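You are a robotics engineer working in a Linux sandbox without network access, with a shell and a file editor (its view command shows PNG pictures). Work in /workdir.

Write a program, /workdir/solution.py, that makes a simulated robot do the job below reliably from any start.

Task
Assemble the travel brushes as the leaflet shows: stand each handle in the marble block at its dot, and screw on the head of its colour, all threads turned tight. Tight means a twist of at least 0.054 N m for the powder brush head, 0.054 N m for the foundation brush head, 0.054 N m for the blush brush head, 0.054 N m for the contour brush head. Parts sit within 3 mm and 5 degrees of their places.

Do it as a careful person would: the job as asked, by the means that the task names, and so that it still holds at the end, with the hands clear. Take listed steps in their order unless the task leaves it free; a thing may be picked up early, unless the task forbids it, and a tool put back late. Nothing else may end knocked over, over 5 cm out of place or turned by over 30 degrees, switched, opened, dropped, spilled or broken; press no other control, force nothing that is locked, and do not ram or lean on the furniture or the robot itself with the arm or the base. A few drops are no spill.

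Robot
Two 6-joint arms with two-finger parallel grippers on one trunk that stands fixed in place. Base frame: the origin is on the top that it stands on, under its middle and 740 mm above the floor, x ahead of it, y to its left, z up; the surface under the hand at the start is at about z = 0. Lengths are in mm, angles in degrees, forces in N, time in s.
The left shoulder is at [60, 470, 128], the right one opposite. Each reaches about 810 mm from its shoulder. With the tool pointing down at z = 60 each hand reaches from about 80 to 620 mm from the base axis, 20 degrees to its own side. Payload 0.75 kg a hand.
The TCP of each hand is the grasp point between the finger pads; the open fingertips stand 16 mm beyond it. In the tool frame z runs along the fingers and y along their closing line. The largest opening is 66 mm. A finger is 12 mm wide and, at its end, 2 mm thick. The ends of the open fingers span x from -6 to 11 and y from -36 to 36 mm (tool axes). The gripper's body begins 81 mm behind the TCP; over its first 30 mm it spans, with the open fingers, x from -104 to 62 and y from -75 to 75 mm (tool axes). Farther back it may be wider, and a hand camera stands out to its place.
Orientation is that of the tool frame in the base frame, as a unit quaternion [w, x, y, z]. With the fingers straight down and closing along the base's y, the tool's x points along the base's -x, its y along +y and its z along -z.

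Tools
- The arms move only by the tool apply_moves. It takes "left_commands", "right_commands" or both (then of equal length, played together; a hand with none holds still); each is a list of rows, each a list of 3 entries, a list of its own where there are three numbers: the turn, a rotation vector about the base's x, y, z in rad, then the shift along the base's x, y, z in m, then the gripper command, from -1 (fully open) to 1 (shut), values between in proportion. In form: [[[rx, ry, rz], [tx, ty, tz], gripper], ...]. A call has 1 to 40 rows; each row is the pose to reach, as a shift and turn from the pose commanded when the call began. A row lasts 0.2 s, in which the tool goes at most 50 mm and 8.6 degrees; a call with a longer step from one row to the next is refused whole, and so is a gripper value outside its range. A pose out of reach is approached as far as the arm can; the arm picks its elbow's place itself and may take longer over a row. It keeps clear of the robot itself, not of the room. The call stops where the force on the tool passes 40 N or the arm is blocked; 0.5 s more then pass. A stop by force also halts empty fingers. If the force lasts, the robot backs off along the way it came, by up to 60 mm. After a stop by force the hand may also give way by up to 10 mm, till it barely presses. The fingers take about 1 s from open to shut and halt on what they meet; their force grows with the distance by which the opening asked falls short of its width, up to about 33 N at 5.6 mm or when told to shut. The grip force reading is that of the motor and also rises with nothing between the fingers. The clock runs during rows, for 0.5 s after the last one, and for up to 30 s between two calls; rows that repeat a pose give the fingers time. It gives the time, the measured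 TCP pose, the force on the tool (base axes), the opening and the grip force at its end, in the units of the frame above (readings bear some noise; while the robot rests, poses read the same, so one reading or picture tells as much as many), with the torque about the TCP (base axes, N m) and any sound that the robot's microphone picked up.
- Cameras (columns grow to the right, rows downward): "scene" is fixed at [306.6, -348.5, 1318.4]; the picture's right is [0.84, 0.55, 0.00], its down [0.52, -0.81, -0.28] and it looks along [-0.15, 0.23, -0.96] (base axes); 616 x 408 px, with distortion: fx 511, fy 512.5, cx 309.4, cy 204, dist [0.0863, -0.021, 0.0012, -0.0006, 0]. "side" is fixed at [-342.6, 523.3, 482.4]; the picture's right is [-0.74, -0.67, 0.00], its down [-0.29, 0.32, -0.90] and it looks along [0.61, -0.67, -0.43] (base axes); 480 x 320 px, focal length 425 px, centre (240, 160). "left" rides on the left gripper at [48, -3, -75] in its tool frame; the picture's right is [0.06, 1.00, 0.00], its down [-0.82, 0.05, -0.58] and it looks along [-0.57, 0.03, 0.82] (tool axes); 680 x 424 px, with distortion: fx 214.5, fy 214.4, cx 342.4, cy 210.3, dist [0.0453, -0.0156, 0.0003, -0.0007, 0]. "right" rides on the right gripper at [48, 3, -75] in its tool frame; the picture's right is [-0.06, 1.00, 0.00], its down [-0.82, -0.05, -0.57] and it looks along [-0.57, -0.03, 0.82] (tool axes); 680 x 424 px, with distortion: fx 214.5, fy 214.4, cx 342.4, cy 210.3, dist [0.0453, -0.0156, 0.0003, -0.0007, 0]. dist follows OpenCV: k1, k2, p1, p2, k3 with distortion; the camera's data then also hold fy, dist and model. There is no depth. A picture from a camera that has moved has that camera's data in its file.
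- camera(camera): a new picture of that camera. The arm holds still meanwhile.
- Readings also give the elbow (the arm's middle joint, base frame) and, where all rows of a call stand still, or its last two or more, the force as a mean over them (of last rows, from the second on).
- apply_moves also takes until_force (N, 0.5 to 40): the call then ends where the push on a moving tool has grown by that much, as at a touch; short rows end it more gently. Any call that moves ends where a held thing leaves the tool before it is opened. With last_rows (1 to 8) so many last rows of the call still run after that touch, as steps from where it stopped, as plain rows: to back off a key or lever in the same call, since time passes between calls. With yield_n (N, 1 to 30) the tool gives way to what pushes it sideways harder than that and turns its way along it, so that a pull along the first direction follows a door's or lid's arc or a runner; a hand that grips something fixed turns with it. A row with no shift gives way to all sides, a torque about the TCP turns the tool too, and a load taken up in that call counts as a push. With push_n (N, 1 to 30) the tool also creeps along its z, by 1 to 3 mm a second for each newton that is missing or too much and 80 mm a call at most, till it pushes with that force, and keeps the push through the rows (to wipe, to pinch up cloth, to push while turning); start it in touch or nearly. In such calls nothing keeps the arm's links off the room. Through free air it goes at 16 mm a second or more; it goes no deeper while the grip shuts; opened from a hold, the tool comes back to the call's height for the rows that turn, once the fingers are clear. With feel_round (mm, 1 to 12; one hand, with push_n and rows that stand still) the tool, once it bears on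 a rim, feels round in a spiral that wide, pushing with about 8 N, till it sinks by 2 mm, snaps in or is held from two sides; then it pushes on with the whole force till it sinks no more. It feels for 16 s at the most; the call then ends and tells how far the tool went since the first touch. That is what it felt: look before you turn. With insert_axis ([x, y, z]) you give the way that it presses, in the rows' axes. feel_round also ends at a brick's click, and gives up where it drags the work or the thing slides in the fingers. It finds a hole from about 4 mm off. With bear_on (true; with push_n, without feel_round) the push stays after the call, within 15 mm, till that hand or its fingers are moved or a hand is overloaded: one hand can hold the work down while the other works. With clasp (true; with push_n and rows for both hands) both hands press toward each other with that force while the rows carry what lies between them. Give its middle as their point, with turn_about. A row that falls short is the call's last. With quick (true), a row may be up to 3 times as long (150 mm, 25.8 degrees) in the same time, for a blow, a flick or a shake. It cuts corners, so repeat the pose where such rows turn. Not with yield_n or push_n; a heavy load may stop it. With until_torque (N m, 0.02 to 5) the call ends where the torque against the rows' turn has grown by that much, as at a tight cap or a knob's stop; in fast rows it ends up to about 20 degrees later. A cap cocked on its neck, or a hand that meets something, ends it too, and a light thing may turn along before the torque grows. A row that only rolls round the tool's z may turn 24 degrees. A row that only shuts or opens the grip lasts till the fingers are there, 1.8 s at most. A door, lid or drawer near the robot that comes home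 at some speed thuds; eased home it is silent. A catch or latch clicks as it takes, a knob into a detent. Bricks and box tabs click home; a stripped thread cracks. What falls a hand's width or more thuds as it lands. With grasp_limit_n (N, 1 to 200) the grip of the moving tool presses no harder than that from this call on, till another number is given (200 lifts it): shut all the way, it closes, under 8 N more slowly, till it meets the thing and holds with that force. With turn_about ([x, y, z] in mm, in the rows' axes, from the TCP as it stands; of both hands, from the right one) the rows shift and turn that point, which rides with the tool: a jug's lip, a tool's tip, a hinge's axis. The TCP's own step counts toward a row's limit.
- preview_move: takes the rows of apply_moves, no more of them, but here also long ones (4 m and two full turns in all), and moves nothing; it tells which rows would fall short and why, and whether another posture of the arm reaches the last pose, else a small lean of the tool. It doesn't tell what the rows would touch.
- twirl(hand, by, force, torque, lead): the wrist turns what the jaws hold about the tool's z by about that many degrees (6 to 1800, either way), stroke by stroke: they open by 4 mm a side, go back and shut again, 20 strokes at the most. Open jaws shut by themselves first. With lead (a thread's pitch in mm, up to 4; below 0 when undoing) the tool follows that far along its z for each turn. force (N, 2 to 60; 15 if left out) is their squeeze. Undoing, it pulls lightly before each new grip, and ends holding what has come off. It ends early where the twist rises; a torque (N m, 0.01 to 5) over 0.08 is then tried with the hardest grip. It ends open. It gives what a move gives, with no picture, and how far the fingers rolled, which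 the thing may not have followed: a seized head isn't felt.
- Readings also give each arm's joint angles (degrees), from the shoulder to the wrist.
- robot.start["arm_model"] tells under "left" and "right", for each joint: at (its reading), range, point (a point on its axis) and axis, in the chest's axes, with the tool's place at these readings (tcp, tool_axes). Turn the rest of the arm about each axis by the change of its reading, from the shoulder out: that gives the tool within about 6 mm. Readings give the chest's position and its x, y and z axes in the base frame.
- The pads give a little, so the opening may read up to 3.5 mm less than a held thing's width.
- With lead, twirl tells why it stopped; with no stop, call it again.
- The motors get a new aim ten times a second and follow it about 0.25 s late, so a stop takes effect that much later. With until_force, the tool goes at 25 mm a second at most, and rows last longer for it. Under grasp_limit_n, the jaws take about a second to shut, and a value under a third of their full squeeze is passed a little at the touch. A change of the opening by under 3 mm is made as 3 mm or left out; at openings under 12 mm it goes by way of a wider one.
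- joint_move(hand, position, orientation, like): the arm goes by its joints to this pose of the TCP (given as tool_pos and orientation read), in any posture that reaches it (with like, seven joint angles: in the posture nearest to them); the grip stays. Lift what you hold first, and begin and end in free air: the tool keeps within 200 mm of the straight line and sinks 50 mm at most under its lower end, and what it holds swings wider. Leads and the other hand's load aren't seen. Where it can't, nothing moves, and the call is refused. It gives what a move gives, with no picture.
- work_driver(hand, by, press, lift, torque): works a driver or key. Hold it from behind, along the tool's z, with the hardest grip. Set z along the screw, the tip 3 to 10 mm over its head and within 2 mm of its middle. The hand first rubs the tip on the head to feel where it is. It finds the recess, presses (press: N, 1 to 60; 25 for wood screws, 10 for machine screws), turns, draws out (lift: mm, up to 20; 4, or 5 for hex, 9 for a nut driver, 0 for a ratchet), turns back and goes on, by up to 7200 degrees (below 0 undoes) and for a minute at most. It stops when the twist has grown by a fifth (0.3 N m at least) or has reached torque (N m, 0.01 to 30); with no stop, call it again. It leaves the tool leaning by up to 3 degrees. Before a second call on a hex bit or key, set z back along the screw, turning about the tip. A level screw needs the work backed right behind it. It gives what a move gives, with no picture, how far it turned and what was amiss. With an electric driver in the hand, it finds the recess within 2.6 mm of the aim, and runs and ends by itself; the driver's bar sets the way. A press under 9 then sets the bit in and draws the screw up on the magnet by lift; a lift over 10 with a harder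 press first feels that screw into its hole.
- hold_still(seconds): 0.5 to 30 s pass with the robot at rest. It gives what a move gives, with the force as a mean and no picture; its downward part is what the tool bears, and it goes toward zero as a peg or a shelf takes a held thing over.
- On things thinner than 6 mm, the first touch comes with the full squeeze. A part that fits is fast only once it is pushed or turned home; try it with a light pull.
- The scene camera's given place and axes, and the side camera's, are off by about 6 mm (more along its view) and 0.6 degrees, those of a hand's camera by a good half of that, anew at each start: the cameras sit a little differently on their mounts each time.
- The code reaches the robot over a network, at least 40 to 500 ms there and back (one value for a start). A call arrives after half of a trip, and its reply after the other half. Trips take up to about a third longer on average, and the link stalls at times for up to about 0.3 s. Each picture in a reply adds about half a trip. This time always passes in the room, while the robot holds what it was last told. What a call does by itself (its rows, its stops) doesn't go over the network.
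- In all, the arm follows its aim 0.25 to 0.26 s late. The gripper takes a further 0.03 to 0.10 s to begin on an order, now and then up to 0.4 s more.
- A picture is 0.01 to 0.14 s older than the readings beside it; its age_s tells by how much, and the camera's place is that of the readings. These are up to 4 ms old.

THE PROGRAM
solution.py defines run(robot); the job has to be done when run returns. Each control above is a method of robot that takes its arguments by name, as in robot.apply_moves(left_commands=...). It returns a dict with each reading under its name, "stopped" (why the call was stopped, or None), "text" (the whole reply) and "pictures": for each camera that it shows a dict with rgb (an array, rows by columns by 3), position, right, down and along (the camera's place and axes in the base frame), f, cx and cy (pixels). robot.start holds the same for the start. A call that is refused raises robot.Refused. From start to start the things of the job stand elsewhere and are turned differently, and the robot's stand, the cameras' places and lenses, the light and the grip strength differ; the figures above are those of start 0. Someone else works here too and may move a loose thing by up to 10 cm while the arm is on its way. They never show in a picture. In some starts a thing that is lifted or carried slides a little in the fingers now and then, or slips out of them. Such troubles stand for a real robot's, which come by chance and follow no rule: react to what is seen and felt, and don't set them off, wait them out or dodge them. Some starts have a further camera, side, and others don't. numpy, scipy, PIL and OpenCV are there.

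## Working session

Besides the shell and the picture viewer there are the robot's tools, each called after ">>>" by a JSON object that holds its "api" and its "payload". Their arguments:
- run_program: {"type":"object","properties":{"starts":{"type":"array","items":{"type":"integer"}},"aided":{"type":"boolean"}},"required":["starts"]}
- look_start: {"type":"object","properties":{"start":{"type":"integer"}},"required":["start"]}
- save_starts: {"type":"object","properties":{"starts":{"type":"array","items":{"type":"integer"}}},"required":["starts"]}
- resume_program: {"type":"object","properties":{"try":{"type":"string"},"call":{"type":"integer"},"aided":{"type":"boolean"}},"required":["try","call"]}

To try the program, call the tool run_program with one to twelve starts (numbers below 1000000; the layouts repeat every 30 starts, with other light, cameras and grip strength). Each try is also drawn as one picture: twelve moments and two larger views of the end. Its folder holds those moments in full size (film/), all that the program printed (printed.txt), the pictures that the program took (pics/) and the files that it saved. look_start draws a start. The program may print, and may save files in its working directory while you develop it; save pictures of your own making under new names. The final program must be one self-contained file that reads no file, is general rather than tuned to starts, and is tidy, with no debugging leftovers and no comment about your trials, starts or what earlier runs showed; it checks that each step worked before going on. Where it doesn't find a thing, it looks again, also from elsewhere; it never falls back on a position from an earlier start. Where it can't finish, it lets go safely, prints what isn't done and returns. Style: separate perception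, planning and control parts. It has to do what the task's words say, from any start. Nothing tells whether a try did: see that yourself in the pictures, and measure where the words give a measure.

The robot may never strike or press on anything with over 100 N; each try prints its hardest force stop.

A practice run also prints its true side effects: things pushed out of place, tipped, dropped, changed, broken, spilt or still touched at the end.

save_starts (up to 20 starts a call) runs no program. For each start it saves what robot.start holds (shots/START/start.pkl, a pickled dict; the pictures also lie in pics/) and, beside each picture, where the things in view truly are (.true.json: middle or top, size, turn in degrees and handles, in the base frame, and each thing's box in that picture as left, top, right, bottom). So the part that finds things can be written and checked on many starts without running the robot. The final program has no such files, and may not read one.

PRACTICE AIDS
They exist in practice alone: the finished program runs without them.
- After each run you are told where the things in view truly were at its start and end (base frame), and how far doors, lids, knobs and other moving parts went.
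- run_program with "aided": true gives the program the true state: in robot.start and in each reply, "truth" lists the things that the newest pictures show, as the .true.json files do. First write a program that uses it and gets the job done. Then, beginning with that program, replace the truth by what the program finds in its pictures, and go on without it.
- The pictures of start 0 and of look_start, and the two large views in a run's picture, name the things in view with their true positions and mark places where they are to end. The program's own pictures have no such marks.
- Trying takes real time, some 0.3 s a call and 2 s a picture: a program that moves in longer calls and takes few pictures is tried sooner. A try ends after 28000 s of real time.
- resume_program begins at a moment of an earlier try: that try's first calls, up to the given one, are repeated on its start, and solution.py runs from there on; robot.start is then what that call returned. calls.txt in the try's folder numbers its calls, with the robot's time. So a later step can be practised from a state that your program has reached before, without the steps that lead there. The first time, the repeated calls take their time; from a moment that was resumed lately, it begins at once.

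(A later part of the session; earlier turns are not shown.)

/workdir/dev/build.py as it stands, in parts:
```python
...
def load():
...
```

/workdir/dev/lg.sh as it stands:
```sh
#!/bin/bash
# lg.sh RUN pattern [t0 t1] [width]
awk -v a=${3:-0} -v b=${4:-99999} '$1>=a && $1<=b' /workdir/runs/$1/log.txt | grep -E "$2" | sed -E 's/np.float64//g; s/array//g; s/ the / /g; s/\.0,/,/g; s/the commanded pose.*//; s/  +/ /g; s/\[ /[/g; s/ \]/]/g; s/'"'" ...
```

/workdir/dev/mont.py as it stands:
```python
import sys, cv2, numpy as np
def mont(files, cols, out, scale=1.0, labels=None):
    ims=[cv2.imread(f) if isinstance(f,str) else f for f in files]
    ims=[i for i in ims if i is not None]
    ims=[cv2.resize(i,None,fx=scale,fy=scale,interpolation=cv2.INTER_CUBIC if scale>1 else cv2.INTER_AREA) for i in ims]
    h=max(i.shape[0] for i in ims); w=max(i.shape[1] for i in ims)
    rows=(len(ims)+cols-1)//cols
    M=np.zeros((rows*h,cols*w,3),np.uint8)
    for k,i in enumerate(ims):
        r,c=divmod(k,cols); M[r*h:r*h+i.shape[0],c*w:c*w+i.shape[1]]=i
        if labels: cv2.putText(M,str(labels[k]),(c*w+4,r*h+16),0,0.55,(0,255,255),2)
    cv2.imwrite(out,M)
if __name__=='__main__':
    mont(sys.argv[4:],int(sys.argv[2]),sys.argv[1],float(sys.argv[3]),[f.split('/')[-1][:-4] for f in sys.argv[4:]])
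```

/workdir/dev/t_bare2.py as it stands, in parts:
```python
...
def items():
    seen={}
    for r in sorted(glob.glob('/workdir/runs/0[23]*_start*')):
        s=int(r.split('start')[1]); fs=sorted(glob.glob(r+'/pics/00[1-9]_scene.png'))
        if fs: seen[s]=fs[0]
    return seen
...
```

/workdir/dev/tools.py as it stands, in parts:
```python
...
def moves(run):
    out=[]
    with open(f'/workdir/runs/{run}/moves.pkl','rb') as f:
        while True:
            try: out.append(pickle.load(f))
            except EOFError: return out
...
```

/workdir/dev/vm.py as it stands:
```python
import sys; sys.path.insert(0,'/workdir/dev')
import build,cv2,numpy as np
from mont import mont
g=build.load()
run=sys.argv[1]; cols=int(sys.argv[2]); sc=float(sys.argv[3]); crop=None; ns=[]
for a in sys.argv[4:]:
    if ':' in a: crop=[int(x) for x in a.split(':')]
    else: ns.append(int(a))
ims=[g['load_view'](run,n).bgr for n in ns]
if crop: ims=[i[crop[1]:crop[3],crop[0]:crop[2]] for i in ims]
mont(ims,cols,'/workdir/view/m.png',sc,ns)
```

```bash
cd /workdir && cat src/a_zdev.py && python3 - <<'E'
import sys; sys.path.insert(0,'dev')
from tools import *
np.set_printoptions(precision=2,suppress=True,linewidth=200)
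M=moves('035_start77')
print(type(M[0]), M[0].keys() if isinstance(M[0],dict) else len(M[0]))
for m in M:
    t=m['t'] if 't' in m else m.get('time')
    if 520<t<545:
        print(round(t,1),{k:(np.degrees(v) if isinstance(v,np.ndarray) and v.shape==(6,) else (np.degrees(v[-1]) if k=='path' else v)) for k,v in m.items() if k not in('t','time')})
E
```

```text
import pickle, atexit  #DEV
_DEV = {"t": 0.0, "n": 0, "views": []}  #DEV
np.set_printoptions(precision=2, suppress=True, linewidth=220)  #DEV
def clock(reply):  #DEV
    _DEV["t"] = max(_DEV["t"], reply["time"])  #DEV
def note(*args, level=1):  #DEV
    with open("log.txt", "a") as f: print(f"{_DEV['t']:.0f}" + " " * level, *[round(float(a), 2) if isinstance(a, (float, np.floating)) else a for a in args], file=f)  #DEV
def keep(arm, view):  #DEV
    _DEV["n"] += 1; view.number = _DEV["n"]  #DEV
    rgb = np.round(255 * view.light ** (1 / 2.2)).astype(np.uint8)  #DEV
    pickle.dump(dict(png=cv2.imencode(".png", rgb)[1], hand=arm.hand, parts=[(type(p).__name__, p.colour, p.pose, p.doubt, p.in_place) for p in arm.planner.table.parts], block=arm.planner.table.block, held=str(arm.held), other=(arm.other.tool, arm.other.opening), camera=view.camera, tool=view.tool, opening=arm.opening, joints=view.joints, t=_DEV["t"], focal=view.focal, centre=view.centre, lens=view.lens, white=view.white), open(f"v{view.number:03d}.pkl", "wb"))  #DEV
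    note("view", view.number, arm.hand, view.tool[:3, 3], arm.opening, level=2)  #DEV
class Counting:  #DEV
    def __init__(self, robot, calls=0): self.robot, self.calls, self.start, self.Refused = robot, calls, robot.start, robot.Refused  #DEV
    def __getattr__(self, name):  #DEV
        self.calls += 1; return getattr(self.robot, name)  #DEV
def checkpoint(job, name):  #DEV
    class P(pickle.Pickler):  #DEV
        def persistent_id(self, o): return "robot" if o is job.robot else o.__name__ if isinstance(o, type) and globals().get(o.__name__) is o else None  #DEV
    for arm in job.arms: arm.reply = {k: v for k, v in arm.reply.items() if k != "pictures"}  #DEV
    with open(f"ck_{name}.pkl", "wb") as f: P(f).dump((job, dict(_DEV), job.robot.calls))  #DEV
    note("CHECKPOINT", name, "call", job.robot.calls)  #DEV
def restore(robot, data):  #DEV
    import io, base64, zlib  #DEV
    counting = Counting(robot)  #DEV
    class U(pickle.Unpickler):  #DEV
        def persistent_load(self, name): return counting if name == "robot" else globals()[name]  #DEV
    job, dev, counting.calls = U(io.BytesIO(zlib.decompress(base64.b64decode(data)))).load(); _DEV.update(dev)  #DEV
    return job  #DEV
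def truths(reply):  #DEV
    tr = reply.get("truth", []); return {t["name"]: t for t in (tr if isinstance(tr, list) else tr["things"])}  #DEV
def true_name(part): return part.colour + " brush handle" if isinstance(part, Handle) else dict(pink="powder", teal="foundation", black="blush", purple="contour")[part.colour] + " brush head"  #DEV
def tell(reply, *parts):  #DEV
    for part in parts:  #DEV
        t = truths(reply).get(true_name(part)); t and note("TRUE", part, t["centre"], t["yaw"], t["tilt"], t.get("foot_top_z"))  #DEV
def record(arm, kind, before, path):  #DEV
    with open("moves.pkl", "ab") as f: pickle.dump(dict(hand=arm.hand, kind=kind, t=_DEV["t"], before=before, path=path[-3:], count=len(path), aim=arm.aim, reached=arm.joints, load=arm.kinematics.leverage(arm.joints)), f)  #DEV
<class 'dict'> dict_keys(['hand', 'kind', 't', 'before', 'path', 'count', 'aim', 'reached', 'load'])
521.2 {'hand': 'left', 'kind': 'follow', 'before': array([ 76.26,   9.89,  98.61,  10.  ,  56.82, -38.33]), 'path': array([45.1 , 14.25, 83.64, 11.37, 76.22,  7.65]), 'count': 12, 'aim': array([45.1 , 13.88, 83.56, 11.47, 76.04,  7.52]), 'reached': array([45.26, 14.09, 82.03, 10.62, 77.92,  6.49]), 'load': array([  0.  , 393.7 , 235.51,  -7.27,   8.24,   0.77])}
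523.0 {'hand': 'left', 'kind': 'follow', 'before': array([45.26, 14.09, 82.03, 10.62, 77.92,  6.49]), 'path': array([45.03, 16.23, 89.09, 11.58, 69.11,  6.45]), 'count': 2, 'aim': array([44.92, 15.85, 89.01, 11.68, 68.93,  6.39]), 'reached': array([45.14, 16.12, 87.14, 10.7 , 71.1 ,  5.2 ]), 'load': array([  0.  , 400.52, 230.57,  -6.92,   7.93,   0.75])}
525.7 {'hand': 'left', 'kind': 'follow', 'before': array([45.14, 16.12, 87.14, 10.7 , 71.1 ,  5.2 ]), 'path': array([45.17, 17.18, 91.72, 11.5 , 65.38,  6.15]), 'count': 4, 'aim': array([45.19, 16.8 , 91.65, 11.59, 65.19,  6.27]), 'reached': array([45.13, 16.94, 90.05, 10.83, 67.3 ,  4.7 ]), 'load': array([  0.  , 401.4 , 226.79,  -6.69,   7.94,   0.74])}
527.6 {'hand': 'left', 'kind': 'follow', 'before': array([45.13, 16.94, 90.05, 10.83, 67.3 ,  4.7 ]), 'path': array([45.17, 17.6 , 92.45, 11.51, 64.32,  6.02]), 'count': 3, 'aim': array([45.21, 17.22, 92.38, 11.6 , 64.13,  6.15]), 'reached': array([45.15, 17.2 , 91.18, 10.84, 65.83,  4.81]), 'load': array([  0.  , 401.26, 225.17,  -6.54,   7.98,   0.74])}
528.6 {'hand': 'left', 'kind': 'settle', 'before': array([45.15, 17.2 , 91.18, 10.84, 65.83,  4.81]), 'path': array([45.17, 17.58, 92.47, 11.49, 64.32,  6.04]), 'count': 1, 'aim': array([45.25, 17.6 , 93.66, 12.25, 62.62,  7.38]), 'reached': array([45.2 , 17.36, 92.41, 11.18, 64.49,  6.09]), 'load': array([  0.  , 400.33, 223.33,  -6.52,   7.9 ,   0.76])}
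530.3 {'hand': 'left', 'kind': 'follow', 'before': array([45.2 , 17.36, 92.41, 11.18, 64.49,  6.09]), 'path': array([45.18, 18.08, 93.25, 11.63, 63.06,  5.74]), 'count': 4, 'aim': array([45.16, 17.7 , 93.18, 11.73, 62.88,  5.62]), 'reached': array([45.22, 17.38, 92.49, 10.82, 64.46,  4.62]), 'load': array([  0.  , 400.25, 223.17,  -6.39,   7.89,   0.73])}
532.7 {'hand': 'left', 'kind': 'follow', 'before': array([45.22, 17.38, 92.49, 10.82, 64.46,  4.62]), 'path': array([44.53, 19.01, 91.53, 11.64, 63.95,  5.25]), 'count': 7, 'aim': array([44.43, 18.61, 90.9 , 11.73, 63.78,  5.37]), 'reached': array([44.7 , 18.48, 90.44, 10.89, 65.7 ,  4.09]), 'load': array([  0.  , 407.5 , 224.2 ,  -6.59,   7.68,   0.73])}
538.2 {'hand': 'left', 'kind': 'follow', 'before': array([44.7 , 18.48, 90.44, 10.89, 65.7 ,  4.09]), 'path': array([ 53.65,  12.51, 103.91,  -7.59,  48.42,  21.56]), 'count': 23, 'aim': array([ 53.75,  10.45, 103.85,  -7.68,  48.23,  21.68]), 'reached': array([ 53.64,  12.08, 102.62,  -7.78,  50.32,  19.81]), 'load': array([  0.  , 368.88, 222.53,   5.1 ,  14.69,  -0.11])}
539.7 {'hand': 'left', 'kind': 'follow', 'before': array([ 53.64,  12.08, 102.62,  -7.78,  50.32,  19.81]), 'path': array([ 53.64,  11.22, 102.21,  -7.23,  51.4 ,  21.01]), 'count': 3, 'aim': array([ 53.63,   9.16, 101.57,  -7.15,  51.55,  21.13]), 'reached': array([ 53.71,  10.82, 101.32,  -7.83,  53.18,  19.31]), 'load': array([  0.  , 365.21, 226.38,   5.38,  14.49,  -0.14])}
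541.3 {'hand': 'left', 'kind': 'follow', 'before': array([ 53.71,  10.82, 101.32,  -7.83,  53.18,  19.31]), 'path': array([45.17, 17.18, 91.67, 11.39, 65.49,  6.28]), 'count': 3, 'aim': array([45.07, 16.8 , 91.04, 11.49, 65.65,  6.15]), 'reached': array([45.34, 16.46, 90.78, 10.79, 67.05,  4.89]), 'load': array([  0.  , 398.34, 226.49,  -6.63,   7.93,   0.74])}
543.3 {'hand': 'left', 'kind': 'follow', 'before': array([45.34, 16.46, 90.78, 10.79, 67.05,  4.89]), 'path': array([45.12, 17.68, 92.43, 11.68, 64.26,  5.84]), 'count': 3, 'aim': array([45.03, 17.29, 92.36, 11.77, 64.08,  5.96]), 'reached': array([45.31, 17.16, 91.1 , 10.8 , 66.03,  5.01]), 'load': array([  0.  , 401.11, 225.28,  -6.52,   7.94,   0.74])}
544.2 {'hand': 'left', 'kind': 'settle', 'before': array([45.31, 17.16, 91.1 , 10.8 , 66.03,  5.01]), 'path': array([45.12, 17.65, 92.46, 11.66, 64.26,  5.86]), 'count': 1, 'aim': array([44.83, 17.79, 93.73, 12.63, 62.32,  6.82]), 'reached': array([45.05, 17.52, 92.38, 11.67, 64.58,  5.28]), 'load': array([  0.  , 400.94, 223.04,  -6.87,   7.71,   0.78])}
```

```bash
cd /workdir && python3 dev/vm.py 035_start77 2 1.0 71 72 73 74 && cat src/k_grips.py
```

```text
# ======================================================================================
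# Planning: grips
# ======================================================================================

SIDE_GRIP_POINT = np.array([3.0, 0.0, 10.5])
EASY_BEND = rad(43)         # an elbow that is straighter than this steers poorly
TAKING_YAW = {"left": rad(-90), "right": rad(90)}
OFFERING_POSTURE = rad([63, 18, 107, 138, 43, 33])
OFFERING_PLACES = ((240, 90, 200), (240, 90, 235), (300, 90, 220), (190, 90, 220), (240, 150, 245), (240, 90, 265))


class SideGrip:
    """A way to take a lying part near its foot, with the camera toward its top.

    With `hug` (1 or -1) the finger on that side grazes the part, so as to get in between it and a thing beside it.
    """

    def __init__(self, part, hug, roll, lean):
        self.part, self.hug, self.roll, self.lean = part, hug, roll, lean
        self.opening = 2 * part.radius + (12 if hug else 22)

    def tool(self, back=0.0):
        """The tool's pose this far before the grip."""
        axis = self.part.pose[:3, 2]
        R = downward(heading(-axis), self.lean) @ rot(X * self.hug * self.roll)
        point = SIDE_GRIP_POINT + Y * self.hug * (self.opening - self.part.foot_width) / 2 + Z * 6 * self.roll
        return backed(pose(R, apply(self.part.pose, Z * self.part.side_grip) - R @ point), back)


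def top_grip(part, T, yaw, height):
    """The tool's pose for taking an upright part from above, as near to this yaw as its faces allow."""
    lean = turn_onto(Z, T[:3, 2])
    if part.square:
        yaw += wrap(heading(lean.T @ T[:3, 0]) - yaw, np.pi / 2)
    return pose(lean @ downward(yaw, part.top_lean), apply(T, Z * height))


def backed(tool, back, aside=0.0):
    """A tool pose drawn back along its fingers, and shifted toward its camera's side."""
    return tool @ pose(None, (aside, 0.0, -back))


def is_from_above(hold):
    return hold[2, 2] < -0.72


def offering(giver, place, most_pitch):
    """The tool's pose that has the part's foot at this place, and the part as upright as this much pitch allows."""
    side, hold = SIDE[giver.hand], giver.hold
    level = np.c_[Z, -side * X, -side * Y]
    righting = Rotation.from_matrix(turn_onto(level @ hold[:3, 2], Z)).as_rotvec()
    R = rot(righting * most_pitch / max(np.linalg.norm(righting), most_pitch)) @ level
    return pose(R, np.multiply(place, [1, -side, 1]) - R @ hold[:3, 3])


def plan_offering(giver):
    """A clear posture in which the giver offers its part within the other hand's reach."""
    planner, taker, part = giver.planner, giver.other, giver.held
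    for place, most_pitch in product(OFFERING_PLACES, rad([32, 12])):
        tool = offering(giver, place, most_pitch)
        postures = [planner.posture(backed(tool, back), OFFERING_POSTURE) for back in (0, 70)]
        if all(q is not None and planner.clearance(q, planner.shape(), (), False)[0] > 10 for q in postures):
            grip = top_grip(part, tool @ giver.hold, TAKING_YAW[taker.hand], part.passing_grip)
            bend, gap, _ = taker.planner.assess([backed(grip, 40, 70), grip], 46, [part])
            if bend > 0.7 * EASY_BEND and gap > 10:
                note("offering", place, np.degrees(most_pitch), level=2)  #DEV
                return postures[0]
    raise Trouble(f"there is no room to hand {part} over")


def plan_side_grip(arm, part):
    """This arm's way to take a lying part, or None. After each missed grip, it is another way."""
    loose = [other for other in arm.table.parts if not other.in_place]

    def is_clear(grip):
        bend, gap, _ = arm.planner.assess([grip.tool(55)], 38, [part], rad(6))
        return bend > 0.7 * EASY_BEND and gap > 12 and arm.planner.assess([grip.tool(6)], grip.opening, loose, rad(6))[1] > 1

    ways = []
    for hug in (0, 1, -1):
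        grips = (SideGrip(part, hug, rad(roll), rad(lean))
                 for roll in ((0, 14, 28) if hug else (0,)) for lean in (0, 7, 14, 20, 30))
        ways += islice(filter(is_clear, grips), 1)
        if len(ways) > part.missed_grips:
            break
    return ways[part.missed_grips % len(ways)] if ways else None


def plan_top_grip(arm, part, T):
    """The yaw at which this arm best takes a part that stands in pose T, or None."""
    best, best_merit = None, -np.inf
    for yaw in rad(np.arange(0, 360, 90 if part.square else 30)):
        grip = top_grip(part, T, yaw, part.top_grip)
        stations = [backed(grip, 62, 50), backed(grip, 45), backed(grip, 15)]
        bend, gap, roll = arm.planner.assess(stations, 46, [part])
        merit = min(gap, 14) + 30 * min(bend, rad(55)) - 2 * roll
        if bend > 0.7 * EASY_BEND and gap > 1 and roll < rad(160) and merit > best_merit:
            best, best_merit = yaw, merit
    return best


def resting_grip(part, hold, spot, yaw):
    """The tool's pose that has the held part standing or lying at this spot."""
    upright = is_from_above(hold)
    R = downward(yaw, part.top_lean if upright else 0.0)
    axis = R @ hold[:3, 2]
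    R = turn_onto(axis, Z if upright else unit(axis * [1, 1, 0])) @ R
    point = apply(hold, Z * (0.0 if upright else part.length / 2))
    return pose(R, spot + Z * (0.0 if upright else part.radius) - R @ point)


def plan_put_down(arm, spots, radii, taker=None):
    """A bare spot and a yaw for putting down what the arm holds, within the taker's reach; or None."""
    part, hold = arm.held, arm.hold
    needed = 30.0 if is_from_above(hold) else part.length / 2 + 20
    reach = np.max([np.linalg.norm(spots - one.kinematics.shoulder, axis=1) for one in (arm, taker or arm)], axis=0)
    costs = np.where(radii >= needed, np.maximum(reach, 505) - np.minimum(radii, needed + 55), np.inf)
    outward = heading(-arm.kinematics.shoulder + X * 200)
    while costs.min() < np.inf:
        spot = spots[costs.argmin()]
        costs[np.linalg.norm(spots - spot, axis=1) < 25] = np.inf
        for yaw in outward + rad([0, 45, -45, 90, -90]) if arm.table.distance(spot[None] + Z * 50) > 35 else ():
            grip = resting_grip(part, hold, spot, yaw)
            bend, gap, _ = arm.planner.assess([shifted(grip, Z * 20), backed(grip, 60)], 44)
            if bend > EASY_BEND and gap > 12 and (taker is None or plan_top_grip(taker, part, grip @ hold) is not None):
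                return spot, yaw
    return None
```

View /workdir/view/m.png

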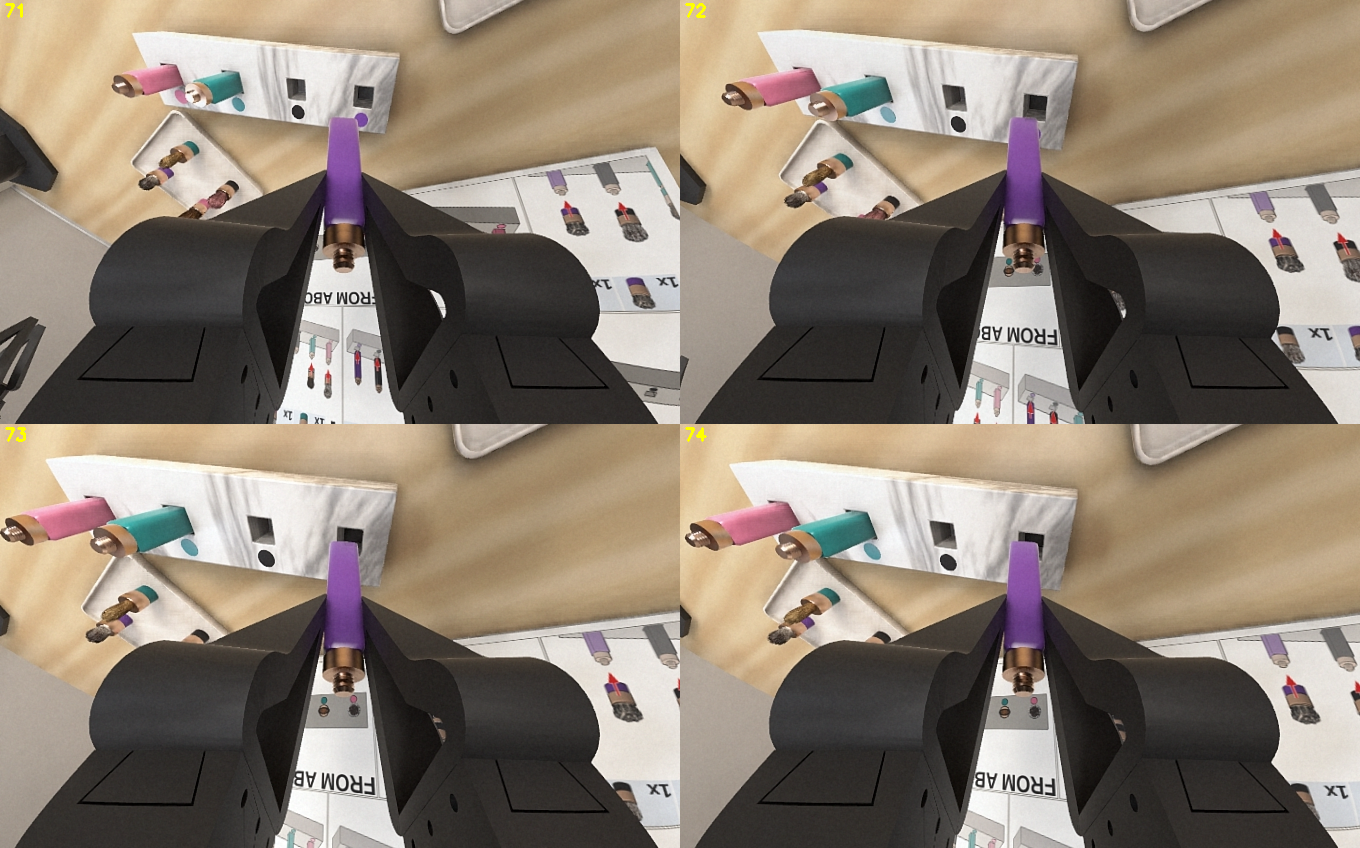

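```bash
cd /workdir && dev/lg.sh 035_start77 'STOPPED|REFUSED|Trouble|trouble' 0 2000 250; python3 - <<'E'
import sys; sys.path.insert(0,'dev')
from tools import *
np.set_printoptions(precision=2,suppress=True,linewidth=200)
M=moves('035_start77')
last=None
for m in M:
    if m['hand']=='left' and m['kind']=='follow' and m['t']<520:
        print(round(m['t'],1), m['count'], np.degrees(m['reached']-m['path'][-1]), np.degrees(m['reached']))
E
```

```text
3.1 6 [ 0.09  0.45 -0.61 -0.08  0.22  0.03] [ 20.44 -12.94 106.43  -0.08  86.62   0.32]
11.5 9 [ 0.03 -0.02 -0.13 -0.15  0.4   0.01] [ 53.99 -12.51 106.9   13.81  64.79 -34.79]
14.3 7 [-0.05  0.08 -0.18 -0.09  0.24  0.05] [ 59.72  15.51  76.34   2.42  84.02 -30.4 ]
17.7 10 [-0.02 -0.32  0.23 -0.05 -0.07 -0.11] [ 54.8   23.4   70.31   9.88  87.09 -95.91]
21.7 12 [-0.18 -0.14 -0.2  -0.4   0.28  0.34] [ 54.52  -3.71 121.4   22.49  31.02 -36.52]
26.1 15 [-0.07 -0.2   0.29  0.09 -0.36 -0.08] [68.15 16.8  80.7  -8.57 77.1  59.6 ]
29.1 8 [-0.04 -0.24 -0.23  0.01 -0.04  0.15] [61.68 24.72 72.41  0.03 82.41 16.82]
33.0 11 [ 0.16  0.41 -0.38 -0.04  0.12  0.09] [ 20.5  -12.72 106.76   0.31  87.63   0.23]
64.3 22 [ 0.   -0.19  0.44  0.24 -0.3   0.17] [ 62.33  13.21  87.65  -9.3  100.26 153.44]
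76.5 47 [-0.31 -0.47  0.08  0.06  0.01 -0.35] [  25.87  -16.19  135.03    0.35   62.22 -158.65]
78.2 2 [ 0.06 -0.39  0.02 -0.07  0.16 -0.01] [  24.98  -12.38  138.51    0.22   55.09 -162.89]
80.1 3 [ 0.07 -0.19 -0.23 -0.08  0.14  0.02] [  24.89   -8.39  140.63    0.22   48.9  -162.89]
84.1 3 [ 0.08  0.11  0.3  -0.01 -0.2   0.06] [  24.66  -12.91  137.88    0.39   57.09 -163.02]
85.8 2 [ 0.05  0.39  0.33  0.1  -0.46  0.02] [  24.7   -17.43  132.78    0.48   66.97 -163.  ]
109.0 32 [-0.1   0.06 -0.15 -0.23 -0.04  0.19] [ 61.95  18.26 106.67 137.2   43.2   34.73]
117.9 20 [-0.19  0.42 -0.12  0.09 -0.07  0.  ] [ 19.32 -12.52 106.84   0.41  87.43   0.39]
123.8 12 [ 0.14 -0.23  0.3  -0.36 -0.23  0.27] [ 45.    17.22  63.42  14.9   98.3  -79.53]
132.0 34 [-0.19 -0.11  0.12  0.23 -0.08 -0.11] [ 62.13  13.29  87.33  -9.31 100.49 153.16]
143.4 44 [ 0.13  0.04 -0.12 -0.2  -0.02  0.33] [  36.6     9.34   90.84    8.29   97.23 -152.61]
147.4 10 [-0.05 -0.18 -0.31 -0.1   0.23  0.02] [  24.98  -16.34  135.1     0.2    62.41 -163.3 ]
149.1 2 [ 0.01  0.08 -0.43 -0.14 -0.01 -0.04] [  24.75  -12.37  138.54    0.16   54.89 -163.52]
150.9 3 [ 0.1  -0.09 -0.04 -0.19 -0.22  0.03] [  24.75   -8.7   141.3     0.1    48.48 -163.5 ]
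153.9 3 [-0.02  0.2   0.33 -0.06 -0.25  0.03] [  24.74  -13.68  138.3     0.09   56.69 -163.4 ]
168.3 33 [-0.15  0.02  0.19 -0.26  0.34  0.22] [ 61.79  18.16 107.5  138.01  44.62  33.4 ]
185.1 5 [-0.08  0.16  0.1  -0.11  0.24 -0.24] [ 56.09   8.55 121.92 134.28  50.98  33.19]
190.7 20 [ 0.    0.18  0.25  0.19 -0.12 -0.12] [ 19.52 -12.77 107.21   0.51  87.38   0.26]
230.3 21 [-0.05  0.02 -0.22  0.05  0.04 -0.04] [  43.     -8.09  128.14    0.34   61.24 -145.38]
231.8 1 [-0.03  0.01 -0.3   0.02  0.13 -0.37] [  43.07   -4.76  130.86    0.31   55.18 -144.98]
233.6 3 [-0.03 -0.16 -0.16  0.03  0.11 -0.01] [  43.04   -1.45  133.04    0.31   49.64 -144.69]
236.5 3 [0.13 0.03 0.16 0.03 0.16 0.12] [  43.24   -6.07  130.23    0.32   57.4  -144.58]
238.2 2 [ 0.08  0.13  0.38  0.06 -0.3  -0.05] [  43.31  -10.5   125.56    0.38   66.71 -144.64]
260.8 30 [-0.1   0.05 -0.11 -0.23 -0.04  0.18] [ 61.82  18.32 107.35 138.45  44.72  33.01]
270.3 20 [ 0.39  0.44 -0.11  0.    0.03  0.33] [ 19.9  -12.5  106.86   0.32  87.52   0.71]
276.1 12 [-0.05 -0.   -0.17 -0.07  0.46  0.25] [ 44.82  17.57  62.66  15.19  99.17 -79.49]
284.4 34 [ 0.01  0.33 -0.56  0.16  0.16 -0.14] [ 62.34  13.72  86.65  -9.38 100.73 153.13]
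295.9 44 [ 0.26  0.38 -0.32 -0.23  0.16  0.4 ] [  43.66   -8.3   128.36    0.06   61.59 -143.99]
297.4 1 [-0.02 -0.14 -0.15 -0.05  0.02  0.22] [  43.4    -5.3   131.5     0.23   54.97 -144.27]
299.3 3 [ 0.04 -0.23 -0.17 -0.1   0.16  0.22] [  43.37   -1.95  133.58    0.18   49.57 -144.39]
303.1 3 [ 0.05 -0.1   0.39  0.09  0.03 -0.09] [  43.48   -6.73  131.49    0.31   56.8  -144.47]
316.2 30 [-0.05  0.1  -0.11 -0.18 -0.27  0.09] [ 61.98  18.84 107.09 138.9   44.7   32.59]
329.3 5 [ 0.31  0.38 -0.37  0.21 -0.15 -0.29] [ 56.77   9.62 121.23 135.9   51.    31.81]
334.9 20 [ 0.3   0.26 -0.06  0.08  0.09  0.18] [ 19.81 -12.68 106.91   0.4   87.59   0.57]
374.2 21 [ 0.05 -0.33  0.09  0.1   0.07 -0.19] [ 52.73   5.52  97.59 -12.48  96.08 144.3 ]
385.6 43 [-0.01  0.13  0.02  0.03 -0.16  0.05] [  34.82  -12.45  132.52    0.32   61.35 -153.3 ]
387.1 1 [-0.03  0.37 -0.48  0.01 -0.2  -0.22] [  34.74   -8.58  135.12    0.3    54.6  -153.18]
389.1 3 [ 0.02 -0.07 -0.17 -0.05  0.05 -0.08] [  34.73   -5.34  137.63    0.24   48.95 -153.08]
391.9 3 [-0.05  0.24 -0.09  0.11  0.37 -0.2 ] [  34.69   -9.99  134.37    0.42   57.41 -153.29]
393.6 2 [-0.    0.1  -0.08 -0.03  0.38  0.08] [  34.67  -14.59  129.01    0.38   67.77 -153.2 ]
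416.5 31 [-0.11 -0.03  0.1  -0.23  0.03  0.09] [ 61.81  18.1  107.47 138.    44.31  33.18]
425.4 20 [-0.17  0.28  0.03  0.15 -0.28  0.01] [ 19.34 -12.66 107.     0.47  87.21   0.39]
431.2 12 [-0.27  0.11 -0.36 -0.02  0.55  0.07] [ 44.57  17.89  62.24  15.25  99.31 -79.76]
439.6 34 [-0.12  0.09 -0.18  0.15 -0.08 -0.27] [ 62.21  13.49  87.03  -9.39 100.48 153.  ]
444.0 11 [ 0.21 -0.2  -0.07 -0.07  0.22 -0.09] [ 34.92 -15.04 134.02   0.25  62.41 172.91]
445.5 2 [-0.38 -1.55 -0.88  0.4   2.32 -2.67] [ 33.82 -12.78 136.85   0.72  57.25 175.3 ]
447.6 4 [-0.81 -1.3  -0.94  0.75  2.02 -3.43] [ 33.3   -8.75 139.15   1.07  50.8  174.4 ]
450.4 3 [-0.52 -0.72 -0.85  0.32  2.17 -2.3 ] [ 31.93 -14.26 134.1    1.86  63.08 169.33]
457.8 25 [-0.72 -1.01 -0.74 -2.96 -0.19  0.82] [ 60.58  15.56 108.47 134.    43.91  34.49]
474.8 5 [-0.43 -0.87 -0.88 -2.03 -0.74  0.21] [ 54.9    9.18 123.28 135.79  56.1   28.26]
480.3 20 [ 0.43  0.23 -1.78 -0.48  1.92 -1.37] [ 19.94 -12.72 105.19  -0.17  89.42  -0.99]
502.9 15 [-0.02 -1.08 -0.91 -0.98  1.54 -0.94] [ 70.58   2.33 112.29  14.61  51.31 -44.79]
505.1 4 [ 0.1  -1.05 -0.4  -0.92  1.15 -1.16] [ 74.8    9.07 103.94  12.91  51.72 -39.61]
507.4 5 [ 0.11 -1.22 -0.66 -1.1   1.25 -0.78] [ 76.07  14.6  104.37  13.42  45.21 -39.38]
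514.5 4 [ 0.05 -0.72 -0.25 -0.57  1.04 -1.33] [ 76.17  13.83 103.69  11.74  47.89 -38.97]
515.9 2 [ 0.09 -0.62 -0.48 -0.52  1.15 -1.28] [ 76.26   9.89  98.61  10.    56.82 -38.33]
```

```bash
cd /workdir && cat src/i_kinematics.py src/j_planning.py; dev/lg.sh 035_start77 '.' 438 452 250; python3 - <<'E'
import pickle
s=pickle.load(open('shots/17/start.pkl','rb'))
for h in ('left','right'):
    m=s['arm_model'][h]
    print({k:(v if k not in('joints',) else [j['range'] for j in v]) for k,v in m.items()} if isinstance(m,dict) else m)
E
```

```text
# ======================================================================================
# Planning: the arm's kinematics
# ======================================================================================

MOVING_JOINTS = [0, 1, 3, 4, 5, 6]
TURN_WEIGHT = np.array([1, 1, 1, 200, 200, 200.0])


class Kinematics:
    """One arm as its motors read it."""

    def __init__(self, model, chest):
        self.home = rad(np.array(model["at"])[MOVING_JOINTS])
        self.limits = rad(np.array(model["range"])[MOVING_JOINTS])
        self.points = np.array(model["point"])[MOVING_JOINTS] + chest
        self.axes = unit(np.array(model["axis"])[MOVING_JOINTS])
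        self.tool = pose(nearest_rotation(np.array(model["tool_axes"]).T), np.array(model["tcp"]) + chest)
        self.shoulder = self.points[1]

    def chain(self, q):
        """The tool's pose, and each joint's axis and a point on it."""
        R, t = np.eye(3), np.zeros(3)
        axes, points = np.empty((6, 3)), np.empty((6, 3))
        for j in range(6):
            axes[j], points[j] = R @ self.axes[j], R @ self.points[j] + t
            R = R @ rot(self.axes[j] * (q[j] - self.home[j]))
            t = points[j] - R @ self.points[j]
        return pose(R, t) @ self.tool, axes, points

    def forward(self, q):
        return self.chain(q)[0]

    def jacobian(self, q, point=(0, 0, 0)):
        """The tool's pose, and how a point of the tool shifts and turns with each joint."""
        T, axes, points = self.chain(q)
        return T, np.vstack([np.cross(axes, apply(T, point) - points).T, axes.T])

    def solve(self, goal, seed):
        """The joints nearest to the seed that put the tool at the goal, or None."""
        q = np.array(seed, float)
        for _ in range(60):
            T, J = self.jacobian(q)
            error = pose_error(goal, T) * TURN_WEIGHT
            if np.abs(error).max() < 0.005:
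                return q
            J = J * TURN_WEIGHT[:, None]
            step = np.linalg.solve(J.T @ J + 4 * np.eye(6), J.T @ error)
            q += step * min(1.0, 0.3 / np.abs(step).max())
        return None

    def leverage(self, q):
        """Rough gravity load on each joint, in N m."""
        T, axes, points = self.chain(q)
        centres = np.vstack([(points[1:5] + points[2:6]) / 2, apply(T, [-10, 0, -100])])
        weights = np.array([7.8, 4.9, 3.9, 1.5, 6.9])
        load = np.zeros(6)
        for j in range(1, 6):
            moment = weights[j - 1:] @ (centres[j - 1:] - points[j])
            load[j] = (moment[0] * axes[j, 1] - moment[1] * axes[j, 0]) / 1000
        return load


def pose_error(goal, T):
    """Shift and turn, in base axes, that take pose T to the goal."""
    return np.r_[goal[:3, 3] - T[:3, 3], rotvec(goal[:3, :3] @ T[:3, :3].T)]
# ======================================================================================
# Planning: what stands where, and clear ways between
# ======================================================================================

SIDE = {"left": 1, "right": -1}
ELBOW_ROOM = {"left": 595.0, "right": 670.0}        # how far to its side an upper arm may lean back
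POST = (np.array([0.0, 0.0, 0.0]), np.array([-110.0, 0.0, 450.0]), 45.0)
TRAVEL_HEIGHT = 125.0
LEAST_BEND = rad(22)        # an elbow that is straighter than this may not follow its rows


def dotted(*corners, spacing=14.0):
    """Points along a chain of straight lines."""
    corners = np.array(corners, float)
    return np.vstack([np.linspace(a, b, int(np.linalg.norm(b - a) / spacing) + 2)
                      for a, b in zip(corners, corners[1:])])


FINGER_POINTS = np.vstack([
    dotted([8.6, 1, 16.5], [15, 17, -18], [20, 31, -46], [22, 42, -46], [22, 42, -81]),
    dotted([-1.5, 1, 16], [-19, 17, -32], [-30, 31, -60], [-30, 42, -60], [-30, 42, -81])])
PALM_POINTS = np.vstack(
    [dotted([-104, s * 35, z], [-40, s * 75, z], [30, s * 75, z], [69, s * 25, z], [69, 0, z])
     for s in (-1, 1) for z in (-81, -120)]
    + [dotted([-104, y, -81], [60, y, -81]) for y in (-30, 0, 30)]
    + [dotted([66, -22, -62], [66, 22, -62]), ring(40, 8, -160), ring(40, 8, -200)])


def capsule_distance(points, a, b, radius):
    share = np.clip((points - a) @ (b - a) / ((b - a) @ (b - a)), 0, 1)
    return np.linalg.norm(points - a - share[:, None] * (b - a), axis=1) - radius


def box_distance(excess):
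    return np.linalg.norm(np.maximum(excess, 0), axis=1) + np.minimum(excess.max(1), 0)


class Table:
    """The things on the table, as last seen."""

    def __init__(self):
        self.block = None
        self.leaflet = None
        self.handles = {colour: Handle(colour) for colour in LEAFLET_ORDER}
        self.heads = {colour: Head(colour) for colour in LEAFLET_ORDER}
        self.parts = [*self.handles.values(), *self.heads.values()]

    def place_of(self, part):
        """The pose in which a part is to end."""
        return self.block @ pose(None, part.seat)

    def set_block(self, block):
        self.block = block
        for part in self.parts:
            if part.in_place:
                part.pose = self.place_of(part)

    def may_hold(self, places):
        """Which of these places are on the table or on the block, and not behind the leaflet."""
        possible = (np.abs(places[:, :2] - (260, 0)) < (300, 520)).all(1)
        local = apply(inverse(self.block), places)
        possible &= (np.abs(local[:, :2]) < BLOCK_HALF).all(1) == (places[:, 2] > BLOCK_TOP)
        if self.leaflet is not None:
            local = apply(inverse(self.leaflet), places)
            possible &= (local[:, 0] < 5) | (np.abs(local[:, 1]) > LEAFLET_HALF + local[:, 0])
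        return possible

    def distance(self, points, ignore=()):
        """How near these points come to anything."""
        distances = [points[:, 2], capsule_distance(points, *POST)]
        if self.block is not None:
            local = apply(inverse(self.block), points)
            distances.append(box_distance(np.c_[np.abs(local[:, :2]) - BLOCK_HALF, local[:, 2]]))
        if self.leaflet is not None:
            local = apply(inverse(self.leaflet), points)
            distances.append(box_distance(np.c_[local @ unit(np.cross(LEAFLET_RISE, Y)),
                                                np.abs(local[:, 1]) - LEAFLET_HALF, local[:, 2] - LEAFLET_RISE[2]]))
        for part in self.parts:
            T = part.last_pose if part.pose is None else part.pose
            if T is not None and part not in ignore:
                ends = apply(T, [Z * 8, Z * (part.length - 8)])
                distances.append(capsule_distance(points, *ends, part.radius + 2))
        return min(distance.min() for distance in distances)


def hand_points(opening):
    return np.vstack([PALM_POINTS] + [finger_points(FINGER_POINTS, opening, side) for side in (-1, 1)])


def swing(start, goal):
    """Joint readings evenly from one posture to another."""
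    count = int(np.max(np.abs(goal - start) / rad([4, 4, 5, 7, 7, 7]))) + 1
    return [start + (goal - start) * k / count for k in range(1, count + 1)]


class Planner:
    """Finds postures and routes for one arm that keep clear of the table's things and of the other hand."""

    def __init__(self, arm):
        self.arm, self.table = arm, arm.table

    def posture(self, goal, seed=None, roll_slack=0.0):
        """Joint readings for a true pose of the tool, or None. The wrist may fall short by `roll_slack`."""
        limits = self.arm.kinematics.limits + rad([2, 2, 2, 2, 3, 2])[:, None] * [1, -1]
        limits[2, 0] = LEAST_BEND
        if seed is None:
            side = SIDE[self.arm.hand]
            bearing = -side * heading(goal[:3, 3] - self.arm.kinematics.shoulder)
            seed = np.r_[bearing, rad([5, 95, 0, 80]), wrap(bearing + side * heading(-goal[:3, 0]))]
        q = self.arm.model.solve(goal, seed)
        if q is None:
            return None
        q[5] = wrap(q[5])
        within = np.clip(q, *limits.T)
        return within if np.all(np.abs(within - q) <= [0, 0, 0, 0, 0, roll_slack]) else None

    def shape(self, opening=None):
        """Points of the hand and of what it holds, in the tool frame."""
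        arm = self.arm
        points = hand_points(arm.opening if opening is None else opening)
        if arm.held is not None:
            rims = [ring(arm.held.radius, 6, z) for z in np.linspace(0, arm.held.length, 5)]
            points = np.vstack([points, apply(arm.hold, np.vstack(rims))])
        return points

    def clearance(self, q, shape, ignore=(), other_hand=True):
        """The least gap between the arm in this posture and anything else; also its tool and lowest point."""
        arm, other = self.arm, self.arm.other
        tool = arm.model.tool(q)
        points = apply(tool, shape)
        back = 15 * np.cos(q[1]) - 310 * np.sin(q[1])
        elbow = abs(arm.kinematics.shoulder[1]) + back * np.sin(q[0]) + 45 * abs(np.cos(q[0]))
        gap = min(self.table.distance(points, [*ignore, arm.held, other.held]), ELBOW_ROOM[arm.hand] - elbow)
        if other_hand:
            other_tool = other.tool
            if np.linalg.norm(tool[:3, 3] - other_tool[:3, 3]) < 450:
                gap = min(gap, cdist(points, apply(other_tool, hand_points(other.opening))).min() - 5)
        return gap, tool[:3, 3], points[:, 2].min()

    def assess(self, tools, opening, ignore=(), roll_slack=0.0):
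        """Over these poses of the hand: the elbow's least bend, the least gap, and the wrist's greatest roll."""
        postures = [self.posture(tool, None, roll_slack) for tool in tools]
        if any(q is None for q in postures):
            return 0.0, -np.inf, np.inf
        gap = min(self.clearance(q, hand_points(opening), ignore, False)[0] for q in postures)
        return min(q[2] for q in postures), gap, max(abs(q[5]) for q in postures)

    def detours(self, q):
        """Postures from which this one is well approached."""
        tool = self.arm.model.tool(q)
        outward = unit((tool[:3, 3] - self.arm.kinematics.shoulder) * [1, 1, 0])
        across = np.cross(Z, outward)
        found = [q]
        for up, out, aside, lean in ((45, 0, 0, 0), (110, 0, 0, 0), (70, 45, 0, 0), (140, 90, 0, 0), (45, 0, 0, 15),
                                     (110, 0, 0, 30), (10, -20, 80, 0), (10, -20, -80, 0)):
            goal = pose(rot(-across * rad(lean)) @ tool[:3, :3], tool[:3, 3] + Z * up + outward * out + across * aside)
            via = self.posture(goal, q, rad(10))
            if via is not None and abs(via[5] - q[5]) < 1:
                found.append(via)
        return found

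    def route(self, goal):
        """A clear path of joint readings to this posture. It keeps high between its ends."""
        start, shape = self.arm.joints, self.shape()
        ends = [self.clearance(q, shape) for q in (start, goal)]
        least = min(ends[0][0], ends[1][0], 8.0) - 3.0
        legs = {}

        def leg(a, b):
            key = a.tobytes() + b.tobytes()
            if key not in legs:
                path, shortfall = swing(a, b), 0.0
                for q in path:
                    gap, place, low = self.clearance(q, shape)
                    wanted = min(25.0, *(end[0] + 0.2 * np.linalg.norm(place - end[1]) for end in ends))
                    height = min(TRAVEL_HEIGHT, *(end[2] + 0.7 * np.linalg.norm((place - end[1])[:2]) for end in ends))
                    shortfall = max(shortfall, wanted - gap, (height - low) / 4, np.inf if gap < least else 0)
                    if shortfall == np.inf:
                        break
                legs[key] = (path if np.any(a != b) else [], shortfall)
            return legs[key]

        def length(stops):
            return sum(len(swing(a, b)) for a, b in zip(stops, stops[1:]))

        best, best_cost = None, np.inf
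        arrivals = self.detours(goal)
        for stops in sorted(([start, a, b, goal] for a in self.detours(start) for b in arrivals), key=length):
            if length(stops) >= best_cost:
                break
            paths, shortfalls = zip(*(leg(a, b) for a, b in zip(stops, stops[1:])))
            cost = length(stops) + 3 * max(shortfalls)
            if cost < best_cost:
                best, best_cost = sum(paths, []), cost
        if best is None:
            raise Trouble(f"the {self.arm.hand} arm has no clear way")
        note("route", self.arm.hand, len(best), best_cost, [round(e[0], 1) for e in ends], np.degrees(goal), level=2)  #DEV
        return best or [goal]

    def vantage(self, target, yaw, pitch, distance):
        """The posture whose camera sees the target clear of the fingers, or None."""
        R = downward(yaw, pitch)
        q = self.posture(pose(R, target - R @ (np.array([48.0, 0, -75]) + unit([-0.25, 0, 1]) * distance)))
        fit = q is not None and q[2] > LEAST_BEND + rad(8) and self.clearance(q, self.shape())[0] >= 20.0
        return q if fit else None
440 view 57 left [251.12 169.41 168.67] 30.0
440 found purple handle [273.07 316.52 23.37] [0.78 -0.62 0.02] 0.51 0.92
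440 found black handle [271.82 231.99 20.72] [0.99 -0.14 -0.02] 0.64 0.97
440 bends purple handle [90.38 0.]
440 pick up left purple handle (0, ([0., 0.]))
440 route left 11 12.0 [(124.4), (34.6)] [34.71 -14.84 134.09 0.32 62.18 173.]
444 view 58 left [256.13 329.58 89.89] 65.9
444 follow purple handle 0.86/0.93 raw [-1.28 -1.56 -1.36 1.44 -0.37 0.85] at [239.78 345.02 21.56] sd [2.65 0.17 0.59]
444 recognise purple handle purple 0.86 0.93
446 view 59 left [256.93 333.22 67.31] 37.8
446 follow purple handle 0.95/0.90 raw [-0.48 -0.42 -0.2 -0.06 -0.03 0.44] at [239.89 345.45 21.15] sd [1.77 0.16 0.44]
449 grip left purple handle 14.8
449 hold before centring [-19.44 3.39 23.44] [1. -0.07 -0.02]
450 view 60 left [258.28 337.65 86.43] 14.8
450 follow purple handle 0.57/0.62 raw [2.77 0.26 0.18 0.41 0.35 0.08] at [243.04 350.59 65.17] sd [1.35 0.19 0.4]
450 follow purple handle 0.61/0.87 raw [3.41 0.29 -1.79 0.43 -0.11 0.17] at [241.73 351.83 66.51] sd [1.65 0.17 0.51]
450 hold SLID [-21.38 0.27 20.36] [57.29 -0.4 -1.24] 0.87
450 offering (240, 90, 200) 32.0
450 route left 25 25.0 [(38.7), (25.8)] [61.3 16.57 109.2 136.96 44.1 33.67]
{'at': [37.24, -4.96, 0.0, 79.07, -0.01, 106.52, 37.15], 'range': [[-175.0, 175.0], [-104.0, 70.0], [0.0, 0.0], [2.0, 178.0], [-175.0, 175.0], [-105.0, 126.0], [-175.0, 175.0]], 'point': [[60.0, 470.0, -48.0], [60.0, 470.0, 0.0], [60.0, 470.0, 0.0], [86.6, 449.8, 304.1], [239.7, 333.4, 358.8], [316.3, 275.2, 386.2], [315.4, 275.9, 281.5]], 'axis': [[0.0, 0.0, -1.0], [0.6052, 0.7961, 0.0], [0.0, 0.0, 0.0], [0.6052, 0.7961, 0.0], [-0.7656, 0.5821, -0.2739], [0.6052, 0.7961, 0.0002], [0.0086, -0.0068, 0.9999]], 'slides': [False, False, False, False, False, False, False], 'tcp': [314.6, 276.5, 186.5], 'tool_axes': [[-1.0, 0.0007, 0.0078], [0.0008, 1.0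, 0.0068], [-0.0078, 0.0068, -0.9999]]}
{'at': [61.47, 25.63, 0.0, 48.27, 0.01, 106.69, 61.46], 'range': [[-175.0, 175.0], [-104.0, 70.0], [0.0, 0.0], [2.0, 178.0], [-175.0, 175.0], [-105.0, 126.0], [-175.0, 175.0]], 'point': [[60.0, -470.0, -48.0], [60.0, -470.0, 0.0], [60.0, -470.0, 0.0], [147.6, -308.8, 244.8], [239.4, -140.0, 300.3], [285.3, -55.6, 328.0], [284.8, -56.5, 223.3]], 'axis': [[0.0, 0.0, 1.0], [-0.8786, 0.4776, 0.0], [0.0, 0.0, 0.0], [-0.8786, 0.4776, 0.0], [0.4589, 0.8441, 0.2774], [-0.8786, 0.4776, 0.0001], [-0.005, -0.0088, -0.9999]], 'slides': [False, False, False, False, False, False, False], 'tcp': [284.4, -57.4, 128.3], 'tool_axes': [[-1.0, 0.0007, 0.0042], [0.0006, 1.0, -0.0088], [-0.0042, -0.0088, -1.0]]}
```

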